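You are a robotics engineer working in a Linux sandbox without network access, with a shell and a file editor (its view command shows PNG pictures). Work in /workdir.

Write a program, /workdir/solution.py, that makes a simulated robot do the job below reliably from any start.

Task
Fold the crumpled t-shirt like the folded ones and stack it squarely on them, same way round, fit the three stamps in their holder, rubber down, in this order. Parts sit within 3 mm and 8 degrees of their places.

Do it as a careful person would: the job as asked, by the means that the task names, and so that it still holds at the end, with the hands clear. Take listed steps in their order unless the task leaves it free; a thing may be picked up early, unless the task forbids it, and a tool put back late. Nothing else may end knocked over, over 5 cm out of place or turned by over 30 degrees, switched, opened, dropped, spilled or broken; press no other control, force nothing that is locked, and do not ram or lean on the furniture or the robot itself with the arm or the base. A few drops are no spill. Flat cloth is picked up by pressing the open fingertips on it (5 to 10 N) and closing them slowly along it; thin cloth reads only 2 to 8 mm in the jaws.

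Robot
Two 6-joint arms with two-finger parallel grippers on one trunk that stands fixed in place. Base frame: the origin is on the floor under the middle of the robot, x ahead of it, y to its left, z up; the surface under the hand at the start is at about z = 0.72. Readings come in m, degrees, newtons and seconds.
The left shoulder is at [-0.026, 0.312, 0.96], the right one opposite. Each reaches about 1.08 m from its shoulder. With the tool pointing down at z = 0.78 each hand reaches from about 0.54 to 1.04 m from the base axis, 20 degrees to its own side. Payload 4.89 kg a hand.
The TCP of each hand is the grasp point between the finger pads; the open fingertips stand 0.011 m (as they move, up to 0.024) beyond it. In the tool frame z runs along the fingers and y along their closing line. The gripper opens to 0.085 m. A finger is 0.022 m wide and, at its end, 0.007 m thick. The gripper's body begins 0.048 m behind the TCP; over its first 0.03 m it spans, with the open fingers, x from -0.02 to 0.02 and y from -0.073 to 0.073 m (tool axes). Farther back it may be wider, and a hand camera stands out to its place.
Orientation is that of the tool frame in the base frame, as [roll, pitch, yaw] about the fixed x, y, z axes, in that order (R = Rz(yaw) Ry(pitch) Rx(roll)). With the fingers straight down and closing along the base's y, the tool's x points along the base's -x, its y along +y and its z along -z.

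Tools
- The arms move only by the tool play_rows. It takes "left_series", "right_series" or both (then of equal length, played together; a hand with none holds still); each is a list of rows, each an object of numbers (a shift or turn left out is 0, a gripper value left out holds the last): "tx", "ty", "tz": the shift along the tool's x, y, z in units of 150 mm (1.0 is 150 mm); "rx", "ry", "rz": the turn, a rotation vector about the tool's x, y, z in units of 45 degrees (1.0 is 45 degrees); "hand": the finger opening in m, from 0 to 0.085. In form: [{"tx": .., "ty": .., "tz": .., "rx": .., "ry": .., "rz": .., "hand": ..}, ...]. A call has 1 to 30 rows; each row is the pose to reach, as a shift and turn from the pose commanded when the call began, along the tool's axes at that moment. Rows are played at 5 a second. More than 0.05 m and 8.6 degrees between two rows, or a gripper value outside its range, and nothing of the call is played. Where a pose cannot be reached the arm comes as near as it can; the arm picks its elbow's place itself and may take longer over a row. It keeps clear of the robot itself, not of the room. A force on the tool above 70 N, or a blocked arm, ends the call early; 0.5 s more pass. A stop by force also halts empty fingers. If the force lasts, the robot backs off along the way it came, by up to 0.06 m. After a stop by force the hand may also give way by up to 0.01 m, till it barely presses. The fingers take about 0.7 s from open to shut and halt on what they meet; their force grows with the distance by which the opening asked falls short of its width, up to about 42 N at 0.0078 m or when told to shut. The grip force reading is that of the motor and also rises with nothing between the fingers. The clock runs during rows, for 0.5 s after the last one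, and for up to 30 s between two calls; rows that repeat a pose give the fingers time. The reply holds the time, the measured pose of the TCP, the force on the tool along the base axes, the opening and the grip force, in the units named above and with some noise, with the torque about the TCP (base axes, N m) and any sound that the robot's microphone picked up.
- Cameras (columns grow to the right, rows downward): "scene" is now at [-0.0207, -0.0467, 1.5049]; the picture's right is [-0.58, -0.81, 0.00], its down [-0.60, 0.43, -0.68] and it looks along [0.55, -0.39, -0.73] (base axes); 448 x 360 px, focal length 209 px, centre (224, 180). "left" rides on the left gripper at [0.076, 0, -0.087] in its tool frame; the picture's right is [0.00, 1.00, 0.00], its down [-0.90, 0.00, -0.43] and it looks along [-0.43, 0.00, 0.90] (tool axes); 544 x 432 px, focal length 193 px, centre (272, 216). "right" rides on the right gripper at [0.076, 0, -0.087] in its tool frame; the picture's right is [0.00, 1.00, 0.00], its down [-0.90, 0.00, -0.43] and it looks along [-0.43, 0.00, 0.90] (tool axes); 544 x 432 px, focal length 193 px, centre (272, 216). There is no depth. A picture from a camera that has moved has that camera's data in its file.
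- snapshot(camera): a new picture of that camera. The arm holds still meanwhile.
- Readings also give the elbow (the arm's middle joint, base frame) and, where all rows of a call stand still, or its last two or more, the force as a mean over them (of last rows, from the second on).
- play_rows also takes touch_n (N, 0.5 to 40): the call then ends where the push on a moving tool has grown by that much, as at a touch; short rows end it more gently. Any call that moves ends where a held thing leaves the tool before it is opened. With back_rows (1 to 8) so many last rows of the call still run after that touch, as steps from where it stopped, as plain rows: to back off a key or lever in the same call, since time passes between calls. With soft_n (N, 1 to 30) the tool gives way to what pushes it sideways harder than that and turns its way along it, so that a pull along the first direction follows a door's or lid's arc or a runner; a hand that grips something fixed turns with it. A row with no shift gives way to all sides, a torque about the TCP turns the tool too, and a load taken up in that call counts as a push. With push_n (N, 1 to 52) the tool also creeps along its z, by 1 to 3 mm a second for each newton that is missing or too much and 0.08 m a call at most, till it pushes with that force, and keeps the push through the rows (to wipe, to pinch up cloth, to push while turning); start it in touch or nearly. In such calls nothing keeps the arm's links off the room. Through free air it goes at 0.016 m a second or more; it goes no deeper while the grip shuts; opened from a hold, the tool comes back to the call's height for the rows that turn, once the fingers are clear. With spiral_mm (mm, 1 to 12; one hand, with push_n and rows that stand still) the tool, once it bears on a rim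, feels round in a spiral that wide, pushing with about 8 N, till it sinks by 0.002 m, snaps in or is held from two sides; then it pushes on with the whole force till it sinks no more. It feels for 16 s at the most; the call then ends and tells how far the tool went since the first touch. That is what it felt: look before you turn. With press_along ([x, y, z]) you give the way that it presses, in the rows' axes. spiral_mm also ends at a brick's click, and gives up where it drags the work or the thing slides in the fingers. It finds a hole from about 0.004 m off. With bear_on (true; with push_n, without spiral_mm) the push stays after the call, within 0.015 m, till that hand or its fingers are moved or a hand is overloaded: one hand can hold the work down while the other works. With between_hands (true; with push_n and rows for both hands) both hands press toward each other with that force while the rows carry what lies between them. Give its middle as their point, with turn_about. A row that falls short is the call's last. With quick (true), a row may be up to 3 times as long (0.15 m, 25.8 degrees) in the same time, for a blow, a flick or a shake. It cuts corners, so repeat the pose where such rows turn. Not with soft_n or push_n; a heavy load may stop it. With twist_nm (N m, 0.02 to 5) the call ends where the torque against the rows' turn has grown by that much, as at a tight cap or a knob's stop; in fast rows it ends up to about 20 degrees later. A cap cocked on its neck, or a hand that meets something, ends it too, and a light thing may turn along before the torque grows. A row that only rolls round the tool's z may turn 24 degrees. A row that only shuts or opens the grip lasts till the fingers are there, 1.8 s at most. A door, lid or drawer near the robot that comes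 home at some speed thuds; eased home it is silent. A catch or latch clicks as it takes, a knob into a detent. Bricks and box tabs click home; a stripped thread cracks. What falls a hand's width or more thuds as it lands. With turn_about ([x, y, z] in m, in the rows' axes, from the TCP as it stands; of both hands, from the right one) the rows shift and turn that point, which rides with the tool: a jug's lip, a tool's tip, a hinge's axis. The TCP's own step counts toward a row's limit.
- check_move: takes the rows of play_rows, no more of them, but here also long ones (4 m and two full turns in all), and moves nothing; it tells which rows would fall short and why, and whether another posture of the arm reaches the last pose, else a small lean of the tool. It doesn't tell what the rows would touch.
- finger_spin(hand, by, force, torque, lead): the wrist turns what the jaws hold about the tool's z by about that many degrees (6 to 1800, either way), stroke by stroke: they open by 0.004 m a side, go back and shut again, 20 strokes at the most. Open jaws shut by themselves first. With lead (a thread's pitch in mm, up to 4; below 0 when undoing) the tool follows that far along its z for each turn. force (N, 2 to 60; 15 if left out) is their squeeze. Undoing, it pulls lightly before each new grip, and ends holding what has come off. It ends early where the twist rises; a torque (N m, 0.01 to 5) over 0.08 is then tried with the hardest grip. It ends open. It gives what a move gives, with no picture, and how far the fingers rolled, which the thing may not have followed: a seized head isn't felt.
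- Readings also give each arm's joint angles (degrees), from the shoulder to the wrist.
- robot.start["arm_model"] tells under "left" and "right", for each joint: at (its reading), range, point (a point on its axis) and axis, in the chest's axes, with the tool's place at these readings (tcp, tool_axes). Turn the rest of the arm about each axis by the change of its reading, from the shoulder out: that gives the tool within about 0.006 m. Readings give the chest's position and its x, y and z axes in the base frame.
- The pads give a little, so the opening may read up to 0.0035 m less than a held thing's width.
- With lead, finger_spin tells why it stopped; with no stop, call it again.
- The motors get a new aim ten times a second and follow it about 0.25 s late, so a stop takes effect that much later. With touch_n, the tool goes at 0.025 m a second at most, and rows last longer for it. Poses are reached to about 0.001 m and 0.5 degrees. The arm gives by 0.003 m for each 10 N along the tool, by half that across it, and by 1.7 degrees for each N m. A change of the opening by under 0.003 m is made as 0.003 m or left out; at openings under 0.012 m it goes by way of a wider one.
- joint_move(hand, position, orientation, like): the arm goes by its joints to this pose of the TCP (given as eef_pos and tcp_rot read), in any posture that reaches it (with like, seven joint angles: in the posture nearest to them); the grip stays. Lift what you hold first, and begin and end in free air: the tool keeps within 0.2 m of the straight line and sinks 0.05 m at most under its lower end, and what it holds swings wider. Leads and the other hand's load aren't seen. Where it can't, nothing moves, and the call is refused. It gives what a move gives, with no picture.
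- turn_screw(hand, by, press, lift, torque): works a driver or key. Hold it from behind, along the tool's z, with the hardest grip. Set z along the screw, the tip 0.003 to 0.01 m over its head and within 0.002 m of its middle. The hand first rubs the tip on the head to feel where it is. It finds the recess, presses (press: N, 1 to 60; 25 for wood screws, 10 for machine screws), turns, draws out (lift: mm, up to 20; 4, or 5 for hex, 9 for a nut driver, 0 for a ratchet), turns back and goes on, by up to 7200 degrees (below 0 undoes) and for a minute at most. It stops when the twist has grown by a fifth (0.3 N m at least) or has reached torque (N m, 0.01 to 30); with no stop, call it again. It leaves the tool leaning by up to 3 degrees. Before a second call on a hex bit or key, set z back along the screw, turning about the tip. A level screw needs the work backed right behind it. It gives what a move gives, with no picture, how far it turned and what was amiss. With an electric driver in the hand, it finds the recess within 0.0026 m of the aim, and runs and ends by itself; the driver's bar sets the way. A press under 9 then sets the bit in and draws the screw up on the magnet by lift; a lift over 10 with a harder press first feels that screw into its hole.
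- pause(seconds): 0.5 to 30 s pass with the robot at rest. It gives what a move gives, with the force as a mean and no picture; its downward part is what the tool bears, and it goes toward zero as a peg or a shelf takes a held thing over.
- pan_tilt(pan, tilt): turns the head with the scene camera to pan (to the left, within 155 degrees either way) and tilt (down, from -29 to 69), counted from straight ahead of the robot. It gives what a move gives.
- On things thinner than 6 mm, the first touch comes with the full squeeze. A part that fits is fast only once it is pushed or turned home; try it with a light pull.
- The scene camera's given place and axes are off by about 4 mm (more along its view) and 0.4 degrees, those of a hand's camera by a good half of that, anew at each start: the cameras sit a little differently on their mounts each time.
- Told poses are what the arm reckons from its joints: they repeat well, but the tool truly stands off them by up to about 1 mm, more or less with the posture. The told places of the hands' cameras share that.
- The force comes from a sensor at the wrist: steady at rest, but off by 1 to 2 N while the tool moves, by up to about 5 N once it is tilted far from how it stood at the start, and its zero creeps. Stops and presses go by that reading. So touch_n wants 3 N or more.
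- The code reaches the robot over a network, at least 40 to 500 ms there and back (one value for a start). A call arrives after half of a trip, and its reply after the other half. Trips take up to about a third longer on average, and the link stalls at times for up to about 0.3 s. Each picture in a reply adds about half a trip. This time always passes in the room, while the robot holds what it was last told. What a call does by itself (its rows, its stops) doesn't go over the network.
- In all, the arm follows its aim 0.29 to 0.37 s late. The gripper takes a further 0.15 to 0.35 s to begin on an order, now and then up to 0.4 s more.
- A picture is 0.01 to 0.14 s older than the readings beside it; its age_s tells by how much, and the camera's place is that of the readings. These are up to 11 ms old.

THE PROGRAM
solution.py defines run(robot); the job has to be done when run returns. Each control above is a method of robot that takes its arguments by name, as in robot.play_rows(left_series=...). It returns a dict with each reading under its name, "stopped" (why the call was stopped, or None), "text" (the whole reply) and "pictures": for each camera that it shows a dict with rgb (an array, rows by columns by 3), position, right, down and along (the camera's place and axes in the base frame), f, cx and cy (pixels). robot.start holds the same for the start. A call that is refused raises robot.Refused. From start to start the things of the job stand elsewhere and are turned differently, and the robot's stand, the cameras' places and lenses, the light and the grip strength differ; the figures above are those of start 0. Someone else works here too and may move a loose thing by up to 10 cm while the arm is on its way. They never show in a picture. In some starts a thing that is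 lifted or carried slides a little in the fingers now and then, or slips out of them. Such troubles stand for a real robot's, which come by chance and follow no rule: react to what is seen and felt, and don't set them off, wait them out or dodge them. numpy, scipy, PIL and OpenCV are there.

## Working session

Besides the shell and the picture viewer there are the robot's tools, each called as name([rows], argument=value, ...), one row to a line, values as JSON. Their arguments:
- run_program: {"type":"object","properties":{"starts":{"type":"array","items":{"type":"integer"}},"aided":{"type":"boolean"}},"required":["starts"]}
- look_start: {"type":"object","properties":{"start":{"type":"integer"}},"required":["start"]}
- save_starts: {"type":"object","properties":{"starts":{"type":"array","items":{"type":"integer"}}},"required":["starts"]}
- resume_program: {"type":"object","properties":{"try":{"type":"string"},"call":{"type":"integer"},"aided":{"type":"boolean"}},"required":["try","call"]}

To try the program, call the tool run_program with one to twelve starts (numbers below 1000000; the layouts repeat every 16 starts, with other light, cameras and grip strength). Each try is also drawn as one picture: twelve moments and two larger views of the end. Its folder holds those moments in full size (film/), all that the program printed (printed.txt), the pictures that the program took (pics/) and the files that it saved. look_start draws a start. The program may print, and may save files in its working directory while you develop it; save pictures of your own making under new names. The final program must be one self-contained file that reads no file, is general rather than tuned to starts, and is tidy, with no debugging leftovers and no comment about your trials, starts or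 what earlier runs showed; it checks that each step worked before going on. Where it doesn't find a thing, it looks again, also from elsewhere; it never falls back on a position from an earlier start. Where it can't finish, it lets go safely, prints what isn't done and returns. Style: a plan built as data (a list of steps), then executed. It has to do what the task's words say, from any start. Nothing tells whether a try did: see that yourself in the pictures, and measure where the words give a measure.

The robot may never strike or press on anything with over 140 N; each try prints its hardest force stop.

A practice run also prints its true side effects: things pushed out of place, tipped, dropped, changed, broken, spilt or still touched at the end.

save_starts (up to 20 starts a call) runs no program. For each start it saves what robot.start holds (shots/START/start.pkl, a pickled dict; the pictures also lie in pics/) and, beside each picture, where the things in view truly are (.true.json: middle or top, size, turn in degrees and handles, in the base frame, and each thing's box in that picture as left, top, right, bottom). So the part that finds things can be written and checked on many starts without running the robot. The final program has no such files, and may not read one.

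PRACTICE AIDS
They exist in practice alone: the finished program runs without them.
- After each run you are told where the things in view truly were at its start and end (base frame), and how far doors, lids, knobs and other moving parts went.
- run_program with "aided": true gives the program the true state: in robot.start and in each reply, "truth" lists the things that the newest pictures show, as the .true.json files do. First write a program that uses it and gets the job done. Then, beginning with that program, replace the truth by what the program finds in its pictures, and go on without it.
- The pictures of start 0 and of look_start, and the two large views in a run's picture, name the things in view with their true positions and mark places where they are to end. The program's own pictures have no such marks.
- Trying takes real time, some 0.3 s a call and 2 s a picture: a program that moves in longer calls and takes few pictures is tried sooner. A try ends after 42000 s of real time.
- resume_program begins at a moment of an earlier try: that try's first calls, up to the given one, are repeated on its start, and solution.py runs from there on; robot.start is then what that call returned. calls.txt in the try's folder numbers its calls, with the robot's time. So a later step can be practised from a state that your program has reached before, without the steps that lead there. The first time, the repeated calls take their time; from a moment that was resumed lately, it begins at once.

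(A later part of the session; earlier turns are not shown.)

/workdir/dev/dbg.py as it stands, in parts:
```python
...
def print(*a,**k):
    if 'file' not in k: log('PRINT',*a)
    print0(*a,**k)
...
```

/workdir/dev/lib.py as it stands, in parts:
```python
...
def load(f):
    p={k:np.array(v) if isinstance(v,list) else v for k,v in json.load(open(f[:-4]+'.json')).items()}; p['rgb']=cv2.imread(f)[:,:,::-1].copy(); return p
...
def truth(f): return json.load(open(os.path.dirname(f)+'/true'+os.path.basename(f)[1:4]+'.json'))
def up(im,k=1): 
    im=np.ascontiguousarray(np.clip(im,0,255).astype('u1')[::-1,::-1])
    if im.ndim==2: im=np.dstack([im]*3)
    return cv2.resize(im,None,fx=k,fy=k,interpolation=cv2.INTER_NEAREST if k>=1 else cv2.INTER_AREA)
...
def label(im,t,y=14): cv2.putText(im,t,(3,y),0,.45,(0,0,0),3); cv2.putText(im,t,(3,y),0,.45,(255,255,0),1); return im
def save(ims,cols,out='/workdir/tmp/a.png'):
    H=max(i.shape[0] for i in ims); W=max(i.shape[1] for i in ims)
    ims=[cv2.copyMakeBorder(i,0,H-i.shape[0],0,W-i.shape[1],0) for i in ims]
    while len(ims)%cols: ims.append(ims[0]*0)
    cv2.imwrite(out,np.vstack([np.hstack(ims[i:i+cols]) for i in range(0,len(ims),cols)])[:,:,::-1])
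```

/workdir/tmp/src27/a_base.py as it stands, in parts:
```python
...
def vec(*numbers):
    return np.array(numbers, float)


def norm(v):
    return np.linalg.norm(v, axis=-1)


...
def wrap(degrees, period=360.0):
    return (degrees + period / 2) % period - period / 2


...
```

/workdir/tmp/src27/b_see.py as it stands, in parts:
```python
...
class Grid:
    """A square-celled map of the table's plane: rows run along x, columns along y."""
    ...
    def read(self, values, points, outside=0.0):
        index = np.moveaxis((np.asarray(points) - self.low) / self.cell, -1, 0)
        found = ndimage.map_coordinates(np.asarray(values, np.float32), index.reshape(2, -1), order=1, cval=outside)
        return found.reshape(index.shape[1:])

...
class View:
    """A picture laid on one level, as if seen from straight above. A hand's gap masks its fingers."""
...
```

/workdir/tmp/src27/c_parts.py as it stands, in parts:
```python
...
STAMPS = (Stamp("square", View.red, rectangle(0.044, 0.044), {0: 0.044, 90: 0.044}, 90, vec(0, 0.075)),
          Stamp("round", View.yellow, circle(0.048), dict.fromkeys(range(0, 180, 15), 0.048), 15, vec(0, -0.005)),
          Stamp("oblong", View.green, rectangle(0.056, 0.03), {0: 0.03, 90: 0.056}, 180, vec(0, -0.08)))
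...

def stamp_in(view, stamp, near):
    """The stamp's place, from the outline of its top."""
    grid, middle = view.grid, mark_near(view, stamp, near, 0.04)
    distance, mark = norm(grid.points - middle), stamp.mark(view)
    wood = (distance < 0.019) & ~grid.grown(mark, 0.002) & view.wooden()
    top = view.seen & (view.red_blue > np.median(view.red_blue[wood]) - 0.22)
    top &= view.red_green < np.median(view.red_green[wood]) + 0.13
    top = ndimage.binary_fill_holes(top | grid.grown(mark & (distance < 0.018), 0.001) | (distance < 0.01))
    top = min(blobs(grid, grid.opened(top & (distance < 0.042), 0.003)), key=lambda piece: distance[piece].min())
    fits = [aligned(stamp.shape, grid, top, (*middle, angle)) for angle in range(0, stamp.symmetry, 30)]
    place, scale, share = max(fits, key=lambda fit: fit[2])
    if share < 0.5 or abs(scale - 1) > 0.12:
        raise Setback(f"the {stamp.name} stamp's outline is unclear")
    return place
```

```bash
cd /workdir; for s in 102 121 92; do echo == $s; grep -E 'PRINT|MISS|TRUE|agreed_place|set_down .*(spira|touch)' runs/029_start$s/log.txt | cut -c1-200 | sed -e "s/'name': //; s/'size': \[[^]]*\], //" | head -52; done
```

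```text
== 102
  # find_holder agreed_place [0.5337, 0.3915, 44.9969] from [[0.5368, 0.3896, 44.9875], [0.5306, 0.3934, 45.0062]] cpu 0.0
  # find_stamp agreed_place [0.684, 0.2722, 41.8882] from [[0.6805, 0.2713, 41.9042], [0.6874, 0.273, 41.8722]] cpu 0.0
MISS square [0.013 0.005]
TRUE {'square stamp', 'centre': [0.684, 0.273, 0.736], 'yaw': -48.0, 'tilt': 0, 'foot_top_z': [0.72, 0.752]} to [0.494 0.45 ] 0.7255
35 set_down left=9 touch=5 real 4 t 74.4 STOP 5 (left hand): touch l [0.4937, 0.4499, 0.774] F[0.3, 1.0, 1.3] g0.044/23.0
36 set_down left=2 push_=12 spira=7 real 50 t 91.8  l [0.4908, 0.4555, 0.7719] F[-0.7, -1.5, 4.6] g0.044/23.3
PRINT fit the square stamp: the square stamp does not sit in its pocket
PRINT fit the square stamp: the square stamp is not in view
PRINT fit the square stamp: the square stamp is not in view
PRINT fit the square stamp: the square stamp is not in view
PRINT fit the square stamp: the square stamp is not in view
  # find_stamp agreed_place [0.4857, 0.4487, 46.2592] from [[0.489, 0.4492, 45.9724], [0.4824, 0.4482, 46.546]] cpu 0.0
TRUE {'square stamp', 'centre': [0.487, 0.45, 0.748], 'yaw': -44.0, 'tilt': 18, 'foot_top_z': [0.726, 0.77]} to [0.524 0.572] 0.72
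303 set_down left=9 touch=5 real 7 t 497.8 STOP 6 (left hand): touch l [0.5243, 0.5725, 0.765] F[-0.1, 0.5, 0.1] g0.044/22.6
  # find_stamp agreed_place [0.5262, 0.5742, 45.6513] from [[0.5295, 0.5748, 45.771], [0.5229, 0.5735, 45.5317]] cpu 0.0
TRUE {'square stamp', 'centre': [0.526, 0.575, 0.736], 'yaw': -44.0, 'tilt': 0, 'foot_top_z': [0.72, 0.752]} to [0.481 0.445] 0.7255
317 set_down left=9 touch=5 real 10 t 520.9 STOP 8 (left hand): touch l [0.4815, 0.4444, 0.7641] F[0.3, 0.5, -0.5] g0.044/24.1
  # find_stamp agreed_place [0.4447, 0.3626, 0.0036] from [[0.4413, 0.3621, 0.0025], [0.4481, 0.3631, 0.0046]] cpu 0.0
MISS round [0.021 0.018]
TRUE {'round stamp', 'centre': [0.445, 0.363, 0.736], 'yaw': -51.0, 'tilt': 0, 'foot_top_z': [0.72, 0.752]} to [0.559 0.406] 0.7255
PRINT fit the round stamp: a move ended early (stopped in row 6 (left hand): the held thing left the tool; the commanded pose is now the measured one)
  # find_stamp agreed_place [0.4724, 0.3543, -0.0207] from [[0.469, 0.3535, -0.0249], [0.4758, 0.3551, -0.0166]] cpu 0.0
TRUE {'round stamp', 'centre': [0.472, 0.355, 0.736], 'yaw': -29.0, 'tilt': 0, 'foot_top_z': [0.72, 0.752]} to [0.537 0.388] 0.7255
347 set_down left=9 touch=5 real 6 t 570.7 STOP 8 (left hand): touch l [0.5376, 0.3884, 0.7637] F[1.2, 0.8, 0.2] g0.048/23.4
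  # find_stamp agreed_place [0.535, 0.1675, 28.7952] from [[0.5317, 0.1667, 28.8894], [0.5383, 0.1683, 28.701]] cpu 0.0
MISS oblong [-0.013 -0.017]
TRUE {'oblong stamp', 'centre': [0.535, 0.168, 0.736], 'yaw': -61.0, 'tilt': 0, 'foot_top_z': [0.72, 0.752]} to [0.577 0.318] 0.7255
364 set_down left=9 touch=5 real 6 t 600.1 STOP 5 (left hand): touch l [0.5778, 0.3182, 0.7716] F[0.0, -0.1, -0.2] g0.0561/24.9
365 set_down left=2 push_=12 spira=7 real 55 t 617.5  l [0.5756, 0.3192, 0.7702] F[-0.2, 4.3, 6.9] g0.0561/24.7
PRINT fit the oblong stamp: the oblong stamp does not sit in its pocket
  # find_stamp agreed_place [0.5785, 0.3244, 44.0834] from [[0.5751, 0.3236, 43.7724], [0.5818, 0.3252, 44.3944]] cpu 0.0
TRUE {'oblong stamp', 'centre': [0.578, 0.324, 0.749], 'yaw': -45.0, 'tilt': 17, 'foot_top_z': [0.726, 0.773]} to [0.524 0.564] 0.72
382 set_down left=9 touch=5 real 10 t 647.9 STOP 5 (left hand): touch l [0.5245, 0.5637, 0.7686] F[-0.4, 0.5, 0.3] g0.0301/23.4
  # find_stamp agreed_place [0.5256, 0.564, 45.3643] from [[0.5287, 0.5648, 45.4509], [0.5224, 0.5632, 45.2776]] cpu 0.0
TRUE {'oblong stamp', 'centre': [0.526, 0.565, 0.736], 'yaw': -45.0, 'tilt': 0, 'foot_top_z': [0.72, 0.752]} to [0.59  0.335] 0.7255
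396 set_down left=9 touch=5 real 13 t 672.4 STOP 9 (left hand): touch l [0.59, 0.3356, 0.7647] F[-0.5, 1.0, 0.2] g0.0301/22.9
PRINT All steps are done.
== 121
  # find_holder agreed_place [0.6041, 0.6995, 359.9291] from [[0.6035, 0.7016, 359.8815], [0.6046, 0.6973, 359.9767]] cpu 0.0
  # find_stamp agreed_place [0.4233, 0.5168, 26.3205] from [[0.4211, 0.5162, 26.1946], [0.4256, 0.5174, 26.4465]] cpu 0.0
MISS square [-0.016 -0.001]
TRUE {'square stamp', 'centre': [0.424, 0.517, 0.736], 'yaw': -64.0, 'tilt': 0, 'foot_top_z': [0.72, 0.752]} to [0.588 0.774] 0.7255
35 set_down left=9 touch=5 real 4 t 81.4 STOP 5 (left hand): touch l [0.5882, 0.7725, 0.7744] F[1.1, -0.4, 0.9] g0.044/37.0
36 set_down left=2 push_=12 spira=7 real 42 t 98.8  l [0.5896, 0.7791, 0.7742] F[-3.4, 0.3, 5.4] g0.044/36.9
PRINT fit the square stamp: the square stamp does not sit in its pocket
PRINT fit the square stamp: the square stamp is not in view
PRINT fit the square stamp: the square stamp is not in view
PRINT fit the square stamp: the square stamp is not in view
PRINT fit the square stamp: the square stamp is not in view
PRINT fit the square stamp: the square stamp is not in view
  # find_stamp agreed_place [0.5228, 0.737, 0.0058] from [[0.5205, 0.7364, 0.0113], [0.5251, 0.7376, 0.0003]] cpu 0.0
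MISS round [0.028 0.004]
TRUE {'round stamp', 'centre': [0.523, 0.738, 0.736], 'yaw': -113.0, 'tilt': 0, 'foot_top_z': [0.72, 0.752]} to [0.632 0.698] 0.7255
PRINT fit the round stamp: the round stamp is not where it was seen
  # find_stamp agreed_place [0.4971, 0.6608, 0.0058] from [[0.4947, 0.6603, 0.0145], [0.4994, 0.6613, -0.003]] cpu 0.0
TRUE {'round stamp', 'centre': [0.498, 0.662, 0.736], 'yaw': -115.0, 'tilt': 0, 'foot_top_z': [0.72, 0.752]} to [0.604 0.694] 0.7255
361 set_down left=9 touch=5 real 5 t 608.6 STOP 7 (left hand): touch l [0.6042, 0.6949, 0.7695] F[-0.3, 0.1, -1.1] g0.048/37.1
362 set_down left=2 push_=12 spira=7 real 22 t 616.1 STOP 2 (left hand): it sank and bears again, or is held from two sides l [0.6031, 0.6956, 0.7634] F[1.3, -0.6, 0.8] g0.048/37.0
  # find_stamp agreed_place [0.5492, 0.4176, 125.1977] from [[0.5515, 0.4182, 125.1764], [0.5469, 0.4171, 125.2189]] cpu 0.0
MISS oblong [-0.022 -0.005]
TRUE {'oblong stamp', 'centre': [0.55, 0.418, 0.736], 'yaw': 35.0, 'tilt': 0, 'foot_top_z': [0.72, 0.752]} to [0.582 0.614] 0.7255
379 set_down left=9 touch=5 real 5 t 646.7 STOP 5 (left hand): touch l [0.5821, 0.6142, 0.7725] F[0.9, -0.5, 1.3] g0.0561/37.2
380 set_down left=2 push_=12 spira=7 real 54 t 664.1  l [0.583, 0.6203, 0.7722] F[-3.1, 0.5, 6.4] g0.0561/37.8
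PRINT fit the oblong stamp: the oblong stamp does not sit in its pocket
  # find_stamp agreed_place [0.5894, 0.6204, -0.8855] from [[0.5872, 0.6194, -0.6291], [0.5916, 0.6215, -1.1419]] cpu 0.0
TRUE {'oblong stamp', 'centre': [0.588, 0.621, 0.749], 'yaw': 89.0, 'tilt': 16, 'foot_top_z': [0.726, 0.772]} to [0.492 0.564] 0.72
403 set_down left=9 touch=5 real 6 t 704.0 STOP 6 (left hand): touch l [0.4919, 0.5642, 0.7661] F[-0.2, 0.0, 1.1] g0.0299/40.9
  # find_stamp agreed_place [0.4915, 0.5638, -0.6785] from [[0.4891, 0.5632, -0.4996], [0.494, 0.5645, -0.8573]] cpu 0.0
TRUE {'oblong stamp', 'centre': [0.492, 0.564, 0.736], 'yaw': 90.0, 'tilt': 0, 'foot_top_z': [0.72, 0.752]} to [0.604 0.619] 0.7255
PRINT fit the oblong stamp: a move ended early (stopped in row 5 (left hand): the held thing left the tool; the commanded pose is now the measured one)
  # find_stamp agreed_place [0.5139, 0.5588, 0.0618] from [[0.5115, 0.5582, 0.1703], [0.5163, 0.5593, -0.0467]] cpu 0.0
TRUE {'oblong stamp', 'centre': [0.515, 0.559, 0.736], 'yaw': 90.0, 'tilt': 0, 'foot_top_z': [0.72, 0.752]} to [0.604 0.619] 0.7255
430 set_down left=9 touch=5 real 3 t 749.6 STOP 3 (left hand): touch l [0.6042, 0.6196, 0.7775] F[-0.3, -0.3, 1.5] g0.0561/39.0
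431 set_down left=2 push_=12 spira=7 real 48 t 767.1  l [0.6047, 0.6231, 0.7759] F[6.7, 0.2, 7.6] g0.0561/38.6
PRINT fit the oblong stamp: the oblong stamp does not sit in its pocket
PRINT fit the oblong stamp: the oblong stamp is not in view
PRINT fit the oblong stamp: the oblong stamp is not in view
PRINT fit the oblong stamp: the oblong stamp is not in view
PRINT Not done: fit the square stamp; fit the oblong stamp
== 92
  # find_holder agreed_place [0.6555, 0.6494, 359.9158] from [[0.6536, 0.649, 359.9204], [0.6573, 0.6497, 359.9113]] cpu 0.0
  # find_stamp agreed_place [0.504, 0.4351, -20.3202] from [[0.5044, 0.4335, -20.3605], [0.5036, 0.4368, -20.2798]] cpu 0.0
MISS square [0.016 0.005]
TRUE {'square stamp', 'centre': [0.504, 0.436, 0.736], 'yaw': 160.0, 'tilt': 0, 'foot_top_z': [0.72, 0.752]} to [0.671 0.73 ] 0.7255
PRINT fit the square stamp: the square stamp is not where it was seen
  # find_stamp agreed_place [0.4736, 0.3828, -20.2222] from [[0.4739, 0.3811, -20.1828], [0.4733, 0.3844, -20.2616]] cpu 0.0
TRUE {'square stamp', 'centre': [0.473, 0.384, 0.736], 'yaw': 160.0, 'tilt': 0, 'foot_top_z': [0.72, 0.752]} to [0.656 0.724] 0.7255
43 set_down left=9 touch=5 real 5 t 91.9 STOP 8 (left hand): touch l [0.6556, 0.7246, 0.7641] F[0.3, -0.3, 0.5] g0.0441/35.9
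  # find_stamp agreed_place [0.5755, 0.7366, -0.013] from [[0.5758, 0.7348, -0.0159], [0.5753, 0.7384, -0.0101]] cpu 0.0
MISS round [-0.017 -0.003]
TRUE {'round stamp', 'centre': [0.575, 0.737, 0.736], 'yaw': -90.0, 'tilt': 0, 'foot_top_z': [0.72, 0.752]} to [0.639 0.642] 0.7255
60 set_down left=9 touch=5 real 4 t 122.5 STOP 5 (left hand): touch l [0.6388, 0.6414, 0.7734] F[0.2, 0.1, 0.9] g0.048/35.9
61 set_down left=2 push_=12 spira=7 real 58 t 139.9  l [0.6447, 0.64, 0.7734] F[0.3, 2.8, 5.9] g0.048/35.2
PRINT fit the round stamp: the round stamp does not sit in its pocket
  # find_stamp agreed_place [0.6542, 0.6441, -0.2614] from [[0.6544, 0.6421, -0.2533], [0.654, 0.6461, -0.2695]] cpu 0.0
TRUE {'round stamp', 'centre': [0.652, 0.643, 0.75], 'yaw': -87.0, 'tilt': 24, 'foot_top_z': [0.722, 0.778]} to [0.54  0.788] 0.72
98 set_down left=9 touch=5 real 5 t 202.1 STOP 6 (left hand): touch l [0.5406, 0.7881, 0.7645] F[-0.3, -0.3, 0.7] g0.0488/39.1
  # find_stamp agreed_place [0.5401, 0.7858, 0.1243] from [[0.5405, 0.784, 0.1201], [0.5398, 0.7876, 0.1285]] cpu 0.0
TRUE {'round stamp', 'centre': [0.54, 0.786, 0.736], 'yaw': -93.0, 'tilt': 0, 'foot_top_z': [0.72, 0.752]} to [0.655 0.644] 0.7255
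112 set_down left=9 touch=5 real 10 t 226.5 STOP 9 (left hand): touch l [0.6552, 0.6444, 0.7634] F[-0.4, 0.4, 1.4] g0.0484/35.5
  # find_stamp agreed_place [0.5856, 0.5482, 46.7301] from [[0.586, 0.5467, 46.7805], [0.5852, 0.5498, 46.6798]] cpu 0.0
MISS oblong [-0.013 -0.004]
TRUE {'oblong stamp', 'centre': [0.585, 0.549, 0.736], 'yaw': 137.0, 'tilt': 0, 'foot_top_z': [0.72, 0.752]} to [0.642 0.565] 0.7255
129 set_down left=9 touch=5 real 5 t 256.8 STOP 5 (left hand): touch l [0.6422, 0.5651, 0.7759] F[0.3, 0.1, -0.2] g0.03/36.7
130 set_down left=2 push_=12 spira=7 real 59 t 274.2  l [0.6375, 0.5724, 0.7755] F[-2.2, -3.7, 7.8] g0.03/36.5
PRINT fit the oblong stamp: the oblong stamp does not sit in its pocket
  # find_stamp agreed_place [0.6435, 0.5706, 180.2632] from [[0.6438, 0.5686, 180.3817], [0.6432, 0.5725, 180.1448]] cpu 0.0
TRUE {'oblong stamp', 'centre': [0.641, 0.571, 0.748], 'yaw': 90.0, 'tilt': 15, 'foot_top_z': [0.726, 0.771]} to [0.54  0.788] 0.72
PRINT fit the oblong stamp: the fingers do not hold the oblong stamp squarely
  # find_stamp agreed_place [0.646, 0.5705, 0.1783] from [[0.6463, 0.5685, 0.4065], [0.6458, 0.5725, -0.0498]] cpu 0.0
TRUE {'oblong stamp', 'centre': [0.644, 0.571, 0.748], 'yaw': 90.0, 'tilt': 14, 'foot_top_z': [0.726, 0.77]} to [0.54  0.788] 0.72
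160 set_down left=10 touch=5 real 5 t 327.4 STOP 6 (left hand): touch l [0.5405, 0.7881, 0.7631] F[0.0, 0.5, 0.7] g0.0589/41.9
  # find_stamp agreed_place [0.5381, 0.7885, -3.2923] from [[0.5385, 0.7865, -3.1604], [0.5377, 0.7905, -3.4243]] cpu 0.0
TRUE {'oblong stamp', 'centre': [0.538, 0.789, 0.736], 'yaw': 88.0, 'tilt': 0, 'foot_top_z': [0.72, 0.752]} to [0.655 0.569] 0.7255
174 set_down left=9 touch=5 real 7 t 352.0 STOP 9 (left hand): touch l [0.6555, 0.5703, 0.7653] F[0.9, 1.0, 0.6] g0.03/35.8
PRINT All steps are done.
```

```bash
cd /workdir; cat > tmp/st1.py <<'EOF'
exec(open('/workdir/dev/lib.py').read())
# all close views: which stamp is under the camera, and does stamp_in find it
ims=[]; bad=0; n=0; R=[]
for d in sorted(glob.glob('/workdir/runs/029_start*')):
    for f in sorted(glob.glob(d+'/s*find_stamp-look_closely*png')):
        p=load(f); T=truth(f); hand='left' if '_left_' in f else 'right'; j=p['joints'][int(hand=='right')]
        mid=p['position'][:2]
        st=min(STAMPS,key=lambda s:norm(vec(*T[s.name+' stamp']['centre'][:2])-mid)); t=T[st.name+' stamp']; c=vec(*t['centre'][:2])
        v=View(p,Grid(mid-.085,mid+.085,.0005),.752,.085); n+=1
        try: pl=stamp_in(v,st,mid); R.append((d[-8:],st.name,t['centre'][2],t.get('tilt'),*((pl[:2]-c)*1000).round(1)))
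        except Setback as e:
            bad+=1; key=(d,st.name,tuple(t['centre']),int(j[5]/90))
            if key not in [i[0] for i in ims]:
                print(d[-8:],os.path.basename(f)[:4],st.name,t['centre'],t.get('tilt'),e); ims.append((key,label(up(v.rgb),d[-8:]+os.path.basename(f)[:4])))
print(n,bad); save([i[1] for i in ims],5)
EOF
python tmp/st1.py
```

```text
start102 s044 square [0.487, 0.45, 0.748] 18 the square stamp's outline is unclear
start102 s050 square [0.487, 0.45, 0.748] 18 the square stamp's outline is unclear
start102 s052 square [0.487, 0.45, 0.748] 18 the square stamp's outline is unclear
start121 s044 square [0.591, 0.779, 0.752] 0 the square stamp's outline is unclear
start121 s046 square [0.591, 0.779, 0.752] 0 the square stamp's outline is unclear
start121 s050 square [0.591, 0.779, 0.752] 0 the square stamp's outline is unclear
start121 s447 oblong [0.605, 0.623, 0.746] 63 the oblong stamp is not where it was seen
start121 s449 oblong [0.605, 0.623, 0.746] 63 the oblong stamp is not where it was seen
start121 s485 oblong [0.605, 0.623, 0.746] 63 the oblong stamp is not where it was seen
_start92 s069 round [0.652, 0.643, 0.75] 24 the round stamp's outline is unclear
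262 156
```

View /workdir/tmp/a.png

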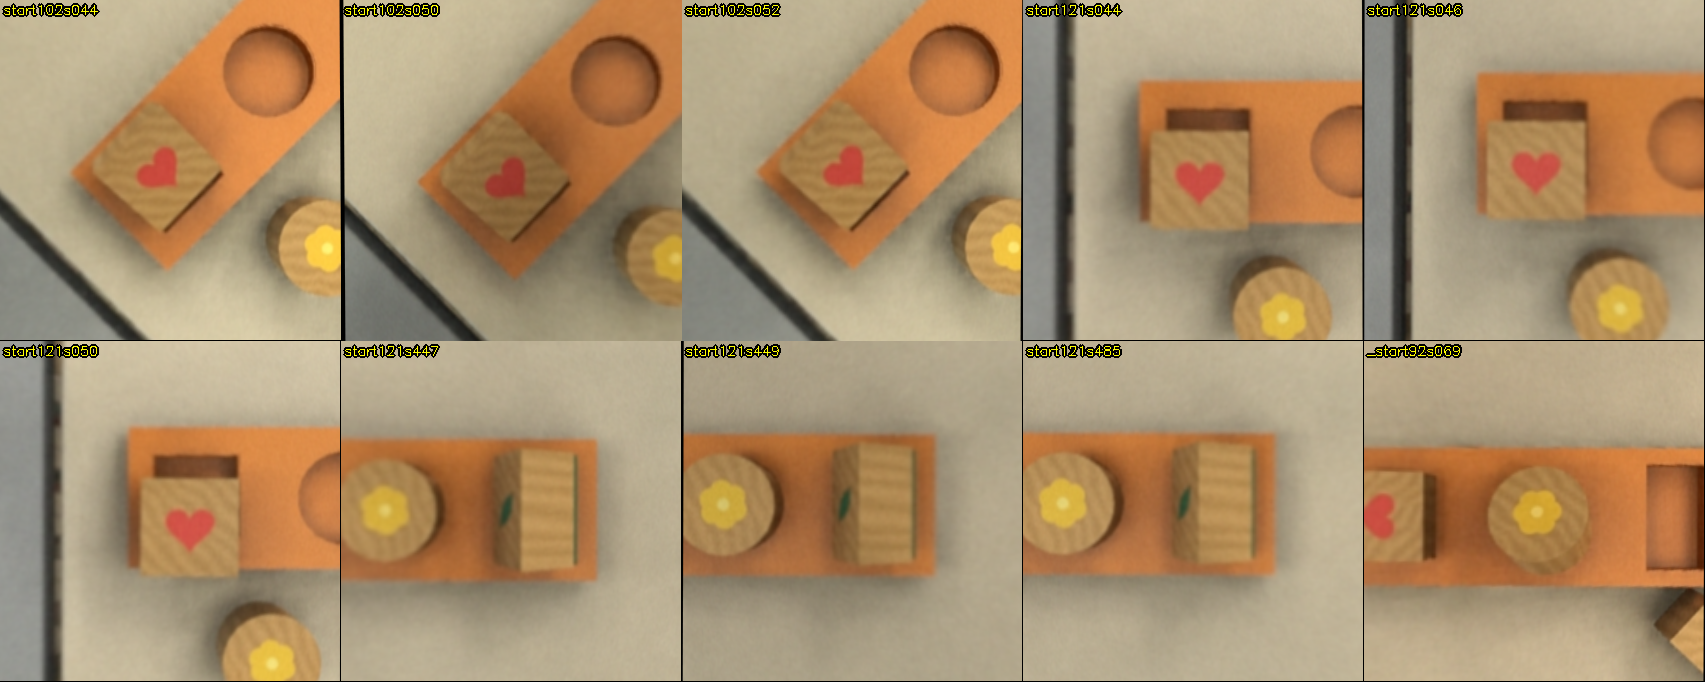

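```bash
cd /workdir; for r in 011 019 020 027 028; do for d in runs/${r}_*; do [ -f $d/log.txt ] && echo -n "$(basename $d):$(grep -c 'set_down.*touch=' $d/log.txt)/$(grep -c spira $d/log.txt) "; done; echo; done; grep -h -B1 spira runs/0{11,19,20,27}_*/log.txt | cut -c1-170; cat > tmp/st2.py <<'EOF'
exec(open('/workdir/dev/lib.py').read())
src=open('/workdir/src/c_parts.py').read(); src=src[src.index('def stamp_in'):].replace("    if share < 0.5 or","    return place,scale,share\n    if share < 0.5 or"); exec(src)
seen=set(); N=[]
for d in sorted(glob.glob('/workdir/runs/02[89]_start*')):
    for f in sorted(glob.glob(d+'/s*find_stamp-look_closely*png')):
        p=load(f); T=truth(f); hand='left' if '_left_' in f else 'right'; j=p['joints'][int(hand=='right')]
        mid=p['position'][:2]
        st=min(STAMPS,key=lambda s:norm(vec(*T[s.name+' stamp']['centre'][:2])-mid)); t=T[st.name+' stamp']; c=vec(*t['centre'][:2])
        key=(d,st.name,tuple(t['centre']),int(j[5]/90))
        if key in seen: continue
        seen.add(key)
        v=View(p,Grid(mid-.085,mid+.085,.0005),.752,.085)
        try: pl,sc,sh=stamp_in(v,st,mid)
        except Setback as e: print(e); continue
        if t['centre'][2]>.74: print(d[-8:],st.name,t['centre'][2],t['tilt'],((pl[:2]-c)*1000).round(1),'%.0f'%wrap(pl[2]-t['yaw']-90,st.symmetry),'scale %.3f share %.2f'%(sc,sh))
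        else: N.append((sc,sh))
print(np.percentile(N,(0,5,50,95,100),axis=0).T)
EOF
python tmp/st2.py
```

```text
011_start0:0/1 011_start1:0/0 011_start10:0/1 011_start13:0/2 011_start4:0/0 011_start6:0/3 
019_start12:3/0 019_start13:5/0 019_start15:4/0 019_start6:5/1 019_start7:3/2 019_start9:4/2 
020_start48:3/1 020_start50:3/0 020_start53:3/2 020_start54:5/1 020_start57:5/0 020_start62:1/0 
027_start102:5/1 027_start105:0/0 027_start87:3/1 027_start92:3/0 027_start93:5/1 027_start95:4/1 
028_start107:3/1 028_start109:5/1 028_start110:4/0 028_start121:4/1 028_start97:3/1 028_start99:3/1 
35 lower_into_pocket right=8 touch=5 real 8 t 62.7 stopped in row 4 (right hand): the force on the tool changed by as much as was asked; the commanded pose now l r [0.655
36 lower_into_pocket right=2 push_=12 spira=5 real 76 t 81.8  r [0.655, -0.0765, 0.7625] F[-4.5, -1.5, 10.0] g0.0439/35.7
--
35 lower_into_pocket left=8 touch=5 real 6 t 54.8 stopped in row 5 (left hand): the force on the tool changed by as much as was asked; the commanded pose now li l [0.554,
36 lower_into_pocket left=2 push_=12 spira=5 real 41 t 63.6 stopped in row 2 (left hand): it sank and bears again, or is held from two sides; the commanded pose is now th
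--
43 lower_into_pocket left=7 touch=5 real 7 t 70.2 stopped in row 4 (left hand): the force on the tool changed by as much as was asked; the commanded pose now li l [0.606,
44 lower_into_pocket left=2 push_=12 spira=5 real 58 t 83.8 stopped in row 2 (left hand): it sank and bears again, or is held from two sides; the commanded pose is now th
--
78 lower_into_pocket left=8 touch=5 real 7 t 149.7 stopped in row 5 (left hand): the force on the tool changed by as much as was asked; the commanded pose now li l [0.605
79 lower_into_pocket left=2 push_=12 spira=5 real 41 t 163.9 stopped in row 2 (left hand): it sank and bears again, or is held from two sides; the commanded pose is now t
--
35 lower_into_pocket left=8 touch=5 real 6 t 47.4 stopped in row 3 (left hand): the force on the tool changed by as much as was asked; the commanded pose now li l [0.4823
36 lower_into_pocket left=2 push_=12 spira=5 real 31 t 54.7 stopped in row 2 (left hand): it sank and bears again, or is held from two sides; the commanded pose is now th
--
53 lower_into_pocket left=8 touch=5 real 4 t 81.2 stopped in row 3 (left hand): the force on the tool changed by as much as was asked; the commanded pose now li l [0.5373
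54 lower_into_pocket left=2 push_=12 spira=5 real 20 t 87.2 stopped in row 2 (left hand): it sank and bears again, or is held from two sides; the commanded pose is now th
--
71 lower_into_pocket left=8 touch=5 real 3 t 115.5 stopped in row 4 (left hand): the force on the tool changed by as much as was asked; the commanded pose now li l [0.590
72 lower_into_pocket left=2 push_=12 spira=5 real 13 t 119.6 stopped in row 2 (left hand): it sank and bears again, or is held from two sides; the commanded pose is now t
--
121 set_down left=7 touch=5 real 5 t 275.8 STOP 4 (left hand): touch l [0.5909, 0.3363, 0.7723] F[0.5, 0.8, -1.1] g0.03/28.3
122 set_down left=2 push_=12 spira=7 real 30 t 283.5 STOP 2 (left hand): it sank and bears again, or is held from two sides l [0.5901, 0.338, 0.766] F[1.1, -0.4, 0.5] g0.
--
37 set_down right=8 touch=5 real 8 t 81.2 STOP 6 (right hand): touch r [0.6549, -0.0757, 0.7672] F[3.2, 0.1, -0.7] g0.044/34.8
38 set_down right=2 push_=12 spira=7 real 71 t 98.7  r [0.6564, -0.0762, 0.7643] F[1.4, 1.7, 6.5] g0.044/34.9
--
72 set_down right=8 touch=5 real 7 t 160.9 STOP 6 (right hand): touch r [0.6539, -0.2298, 0.7688] F[0.9, 0.6, -0.6] g0.03/35.7
73 set_down right=2 push_=12 spira=7 real 71 t 178.4  r [0.6541, -0.2284, 0.7661] F[3.0, -8.2, 9.1] g0.03/35.5
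--
53 set_down left=8 touch=5 real 7 t 132.9 STOP 5 (left hand): touch l [0.6038, 0.9086, 0.7639] F[0.2, 0.2, 1.0] g0.03/24.4
54 set_down left=2 push_=12 spira=7 real 66 t 150.2  l [0.6043, 0.915, 0.763] F[-2.5, 1.3, 6.6] g0.03/24.7
--
74 set_down left=8 touch=5 real 5 t 214.1 STOP 4 (left hand): touch l [0.6054, 0.7762, 0.7723] F[0.8, -0.3, 0.5] g0.044/24.4
75 set_down left=2 push_=12 spira=7 real 14 t 217.6 STOP 2 (left hand): it sank and bears again, or is held from two sides l [0.6049, 0.7752, 0.7623] F[-0.1, -0.2, 1.8] g
--
141 set_down right=8 touch=5 real 9 t 421.0 STOP 5 (right hand): touch r [0.655, -0.0752, 0.7701] F[-0.5, -1.6, -0.8] g0.0439/23.0
142 set_down right=2 push_=12 spira=7 real 36 t 428.3 STOP 2 (right hand): it sank and bears again, or is held from two sides r [0.6536, -0.0768, 0.7634] F[0.5, 0.1, 0.6]
--
134 set_down right=8 touch=5 real 7 t 320.9 STOP 5 (right hand): touch r [0.6549, -0.0748, 0.7728] F[1.3, -1.3, -0.3] g0.044/33.3
135 set_down right=2 push_=12 spira=7 real 14 t 324.2 STOP 2 (right hand): it sank and bears again, or is held from two sides r [0.6553, -0.0759, 0.7631] F[0.6, -0.9, 1.8
--
152 set_down right=8 touch=5 real 8 t 356.1 STOP 5 (right hand): touch r [0.6546, -0.1552, 0.7689] F[0.3, -1.3, -1.0] g0.048/31.4
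153 set_down right=2 push_=12 spira=7 real 27 t 362.0 STOP 2 (right hand): it sank and bears again, or is held from two sides r [0.6544, -0.1564, 0.7635] F[1.8, -0.1, 0.3
--
244 set_down left=8 touch=5 real 6 t 554.8 STOP 5 (left hand): touch l [0.5904, 0.3354, 0.772] F[-0.5, 0.1, 1.0] g0.03/17.4
245 set_down left=2 push_=12 spira=7 real 40 t 563.9 STOP 2 (left hand): it sank and bears again, or is held from two sides l [0.5887, 0.3349, 0.7644] F[-0.7, 0.1, 2.3] g
--
278 set_down left=8 touch=5 real 7 t 689.5 STOP 5 (left hand): touch l [0.5896, 0.3351, 0.7717] F[-1.1, 2.6, -1.2] g0.0301/24.8
279 set_down left=2 push_=12 spira=7 real 35 t 697.6 STOP 2 (left hand): it sank and bears again, or is held from two sides l [0.5883, 0.3363, 0.7651] F[0.9, 0.7, 0.1] g0
--
119 set_down right=9 touch=5 real 8 t 327.9 STOP 7 (right hand): touch r [0.6558, -0.0751, 0.77] F[0.6, -1.3, -1.3] g0.044/25.1
120 set_down right=2 push_=12 spira=7 real 31 t 335.8 STOP 2 (right hand): it sank and bears again, or is held from two sides r [0.6575, -0.0754, 0.7634] F[0.6, -0.6, -0.
--
175 set_down left=9 touch=5 real 9 t 520.0 STOP 7 (left hand): touch l [0.6038, 0.7749, 0.7666] F[0.0, -0.6, 0.1] g0.0441/22.9
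176 set_down left=2 push_=12 spira=7 real 25 t 526.5 STOP 2 (left hand): it sank and bears again, or is held from two sides l [0.6034, 0.7726, 0.7641] F[0.7, 1.2, 1.7] g0
--
155 set_down left=9 touch=5 real 7 t 438.9 STOP 6 (left hand): touch l [0.606, 0.6751, 0.7708] F[-0.5, -0.2, -1.4] g0.044/20.3
156 set_down left=2 push_=12 spira=7 real 9 t 441.5 STOP 2 (left hand): it sank and bears again, or is held from two sides l [0.606, 0.675, 0.7624] F[0.0, -0.1, 1.0] g0.0
_start97 oblong 0.747 12 [0.5 3.2] -1 scale 1.059 share 1.00
_start97 oblong 0.747 12 [ 1.3 -4.6] -0 scale 1.063 share 1.00
_start97 oblong 0.747 12 [ 1.4 -4.3] -0 scale 1.060 share 1.00
start102 square 0.748 18 [ 2.2 -0.7] 0 scale 1.122 share 0.91
start102 square 0.748 18 [-4.3 -1.8] 0 scale 1.126 share 0.88
start102 square 0.748 18 [ 2.2 -0.9] 0 scale 1.121 share 0.90
start102 oblong 0.749 17 [-2.9 -0.4] -1 scale 1.093 share 0.98
start121 square 0.752 0 [-3.5 -1.6] -0 scale 1.131 share 0.98
start121 square 0.752 0 [1.4 0.1] -0 scale 1.132 share 0.99
start121 square 0.752 0 [-4.  -2.4] -1 scale 1.132 share 0.98
start121 oblong 0.749 16 [-1.1 -1.8] 0 scale 1.111 share 0.99
start121 oblong 0.749 16 [3.6 0.2] 0 scale 1.119 share 1.00
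start121 oblong 0.749 16 [-0.7 -1.6] 0 scale 1.112 share 0.99
the oblong stamp is not where it was seen
the oblong stamp is not where it was seen
the oblong stamp is not where it was seen
_start15 oblong 0.752 0 [2.7 1. ] -0 scale 1.112 share 1.00
_start92 round 0.75 24 [ 2.1 -1. ] -3 scale 1.126 share 0.87
_start92 round 0.75 24 [1.9 3. ] -3 scale 1.113 share 0.95
_start92 round 0.75 24 [1.9 2.9] -3 scale 1.109 share 1.00
_start92 oblong 0.748 15 [ 2.8 -2.3] 0 scale 1.075 share 1.00
_start92 oblong 0.748 15 [2.2 1.5] 0 scale 1.071 share 1.00
_start92 oblong 0.748 14 [ 2.3 -2.5] 1 scale 1.074 share 0.99
_start97 square 0.752 0 [-2.   3.1] 1 scale 1.084 share 0.98
_start97 square 0.752 0 [-1.1 -4.8] 0 scale 1.091 share 1.00
_start97 round 0.752 0 [-1.3  2.6] 6 scale 1.091 share 1.00
_start97 oblong 0.752 0 [-1.4  2.8] 1 scale 1.094 share 1.00
_start97 oblong 0.752 0 [ 0.  -5.2] -0 scale 1.089 share 1.00
_start99 square 0.752 0 [-1.6 -1.2] 0 scale 1.096 share 0.98
_start99 round 0.752 0 [1.4 0.2] -4 scale 1.091 share 1.00
_start99 round 0.752 0 [-1.4 -0.6] -4 scale 1.098 share 1.00
_start99 oblong 0.752 0 [1.5 0.3] -0 scale 1.094 share 1.00
[[0.9844 0.9872 1.0036 1.0257 1.0465]
 [0.8864 0.9545 1.     1.     1.    ]]
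```

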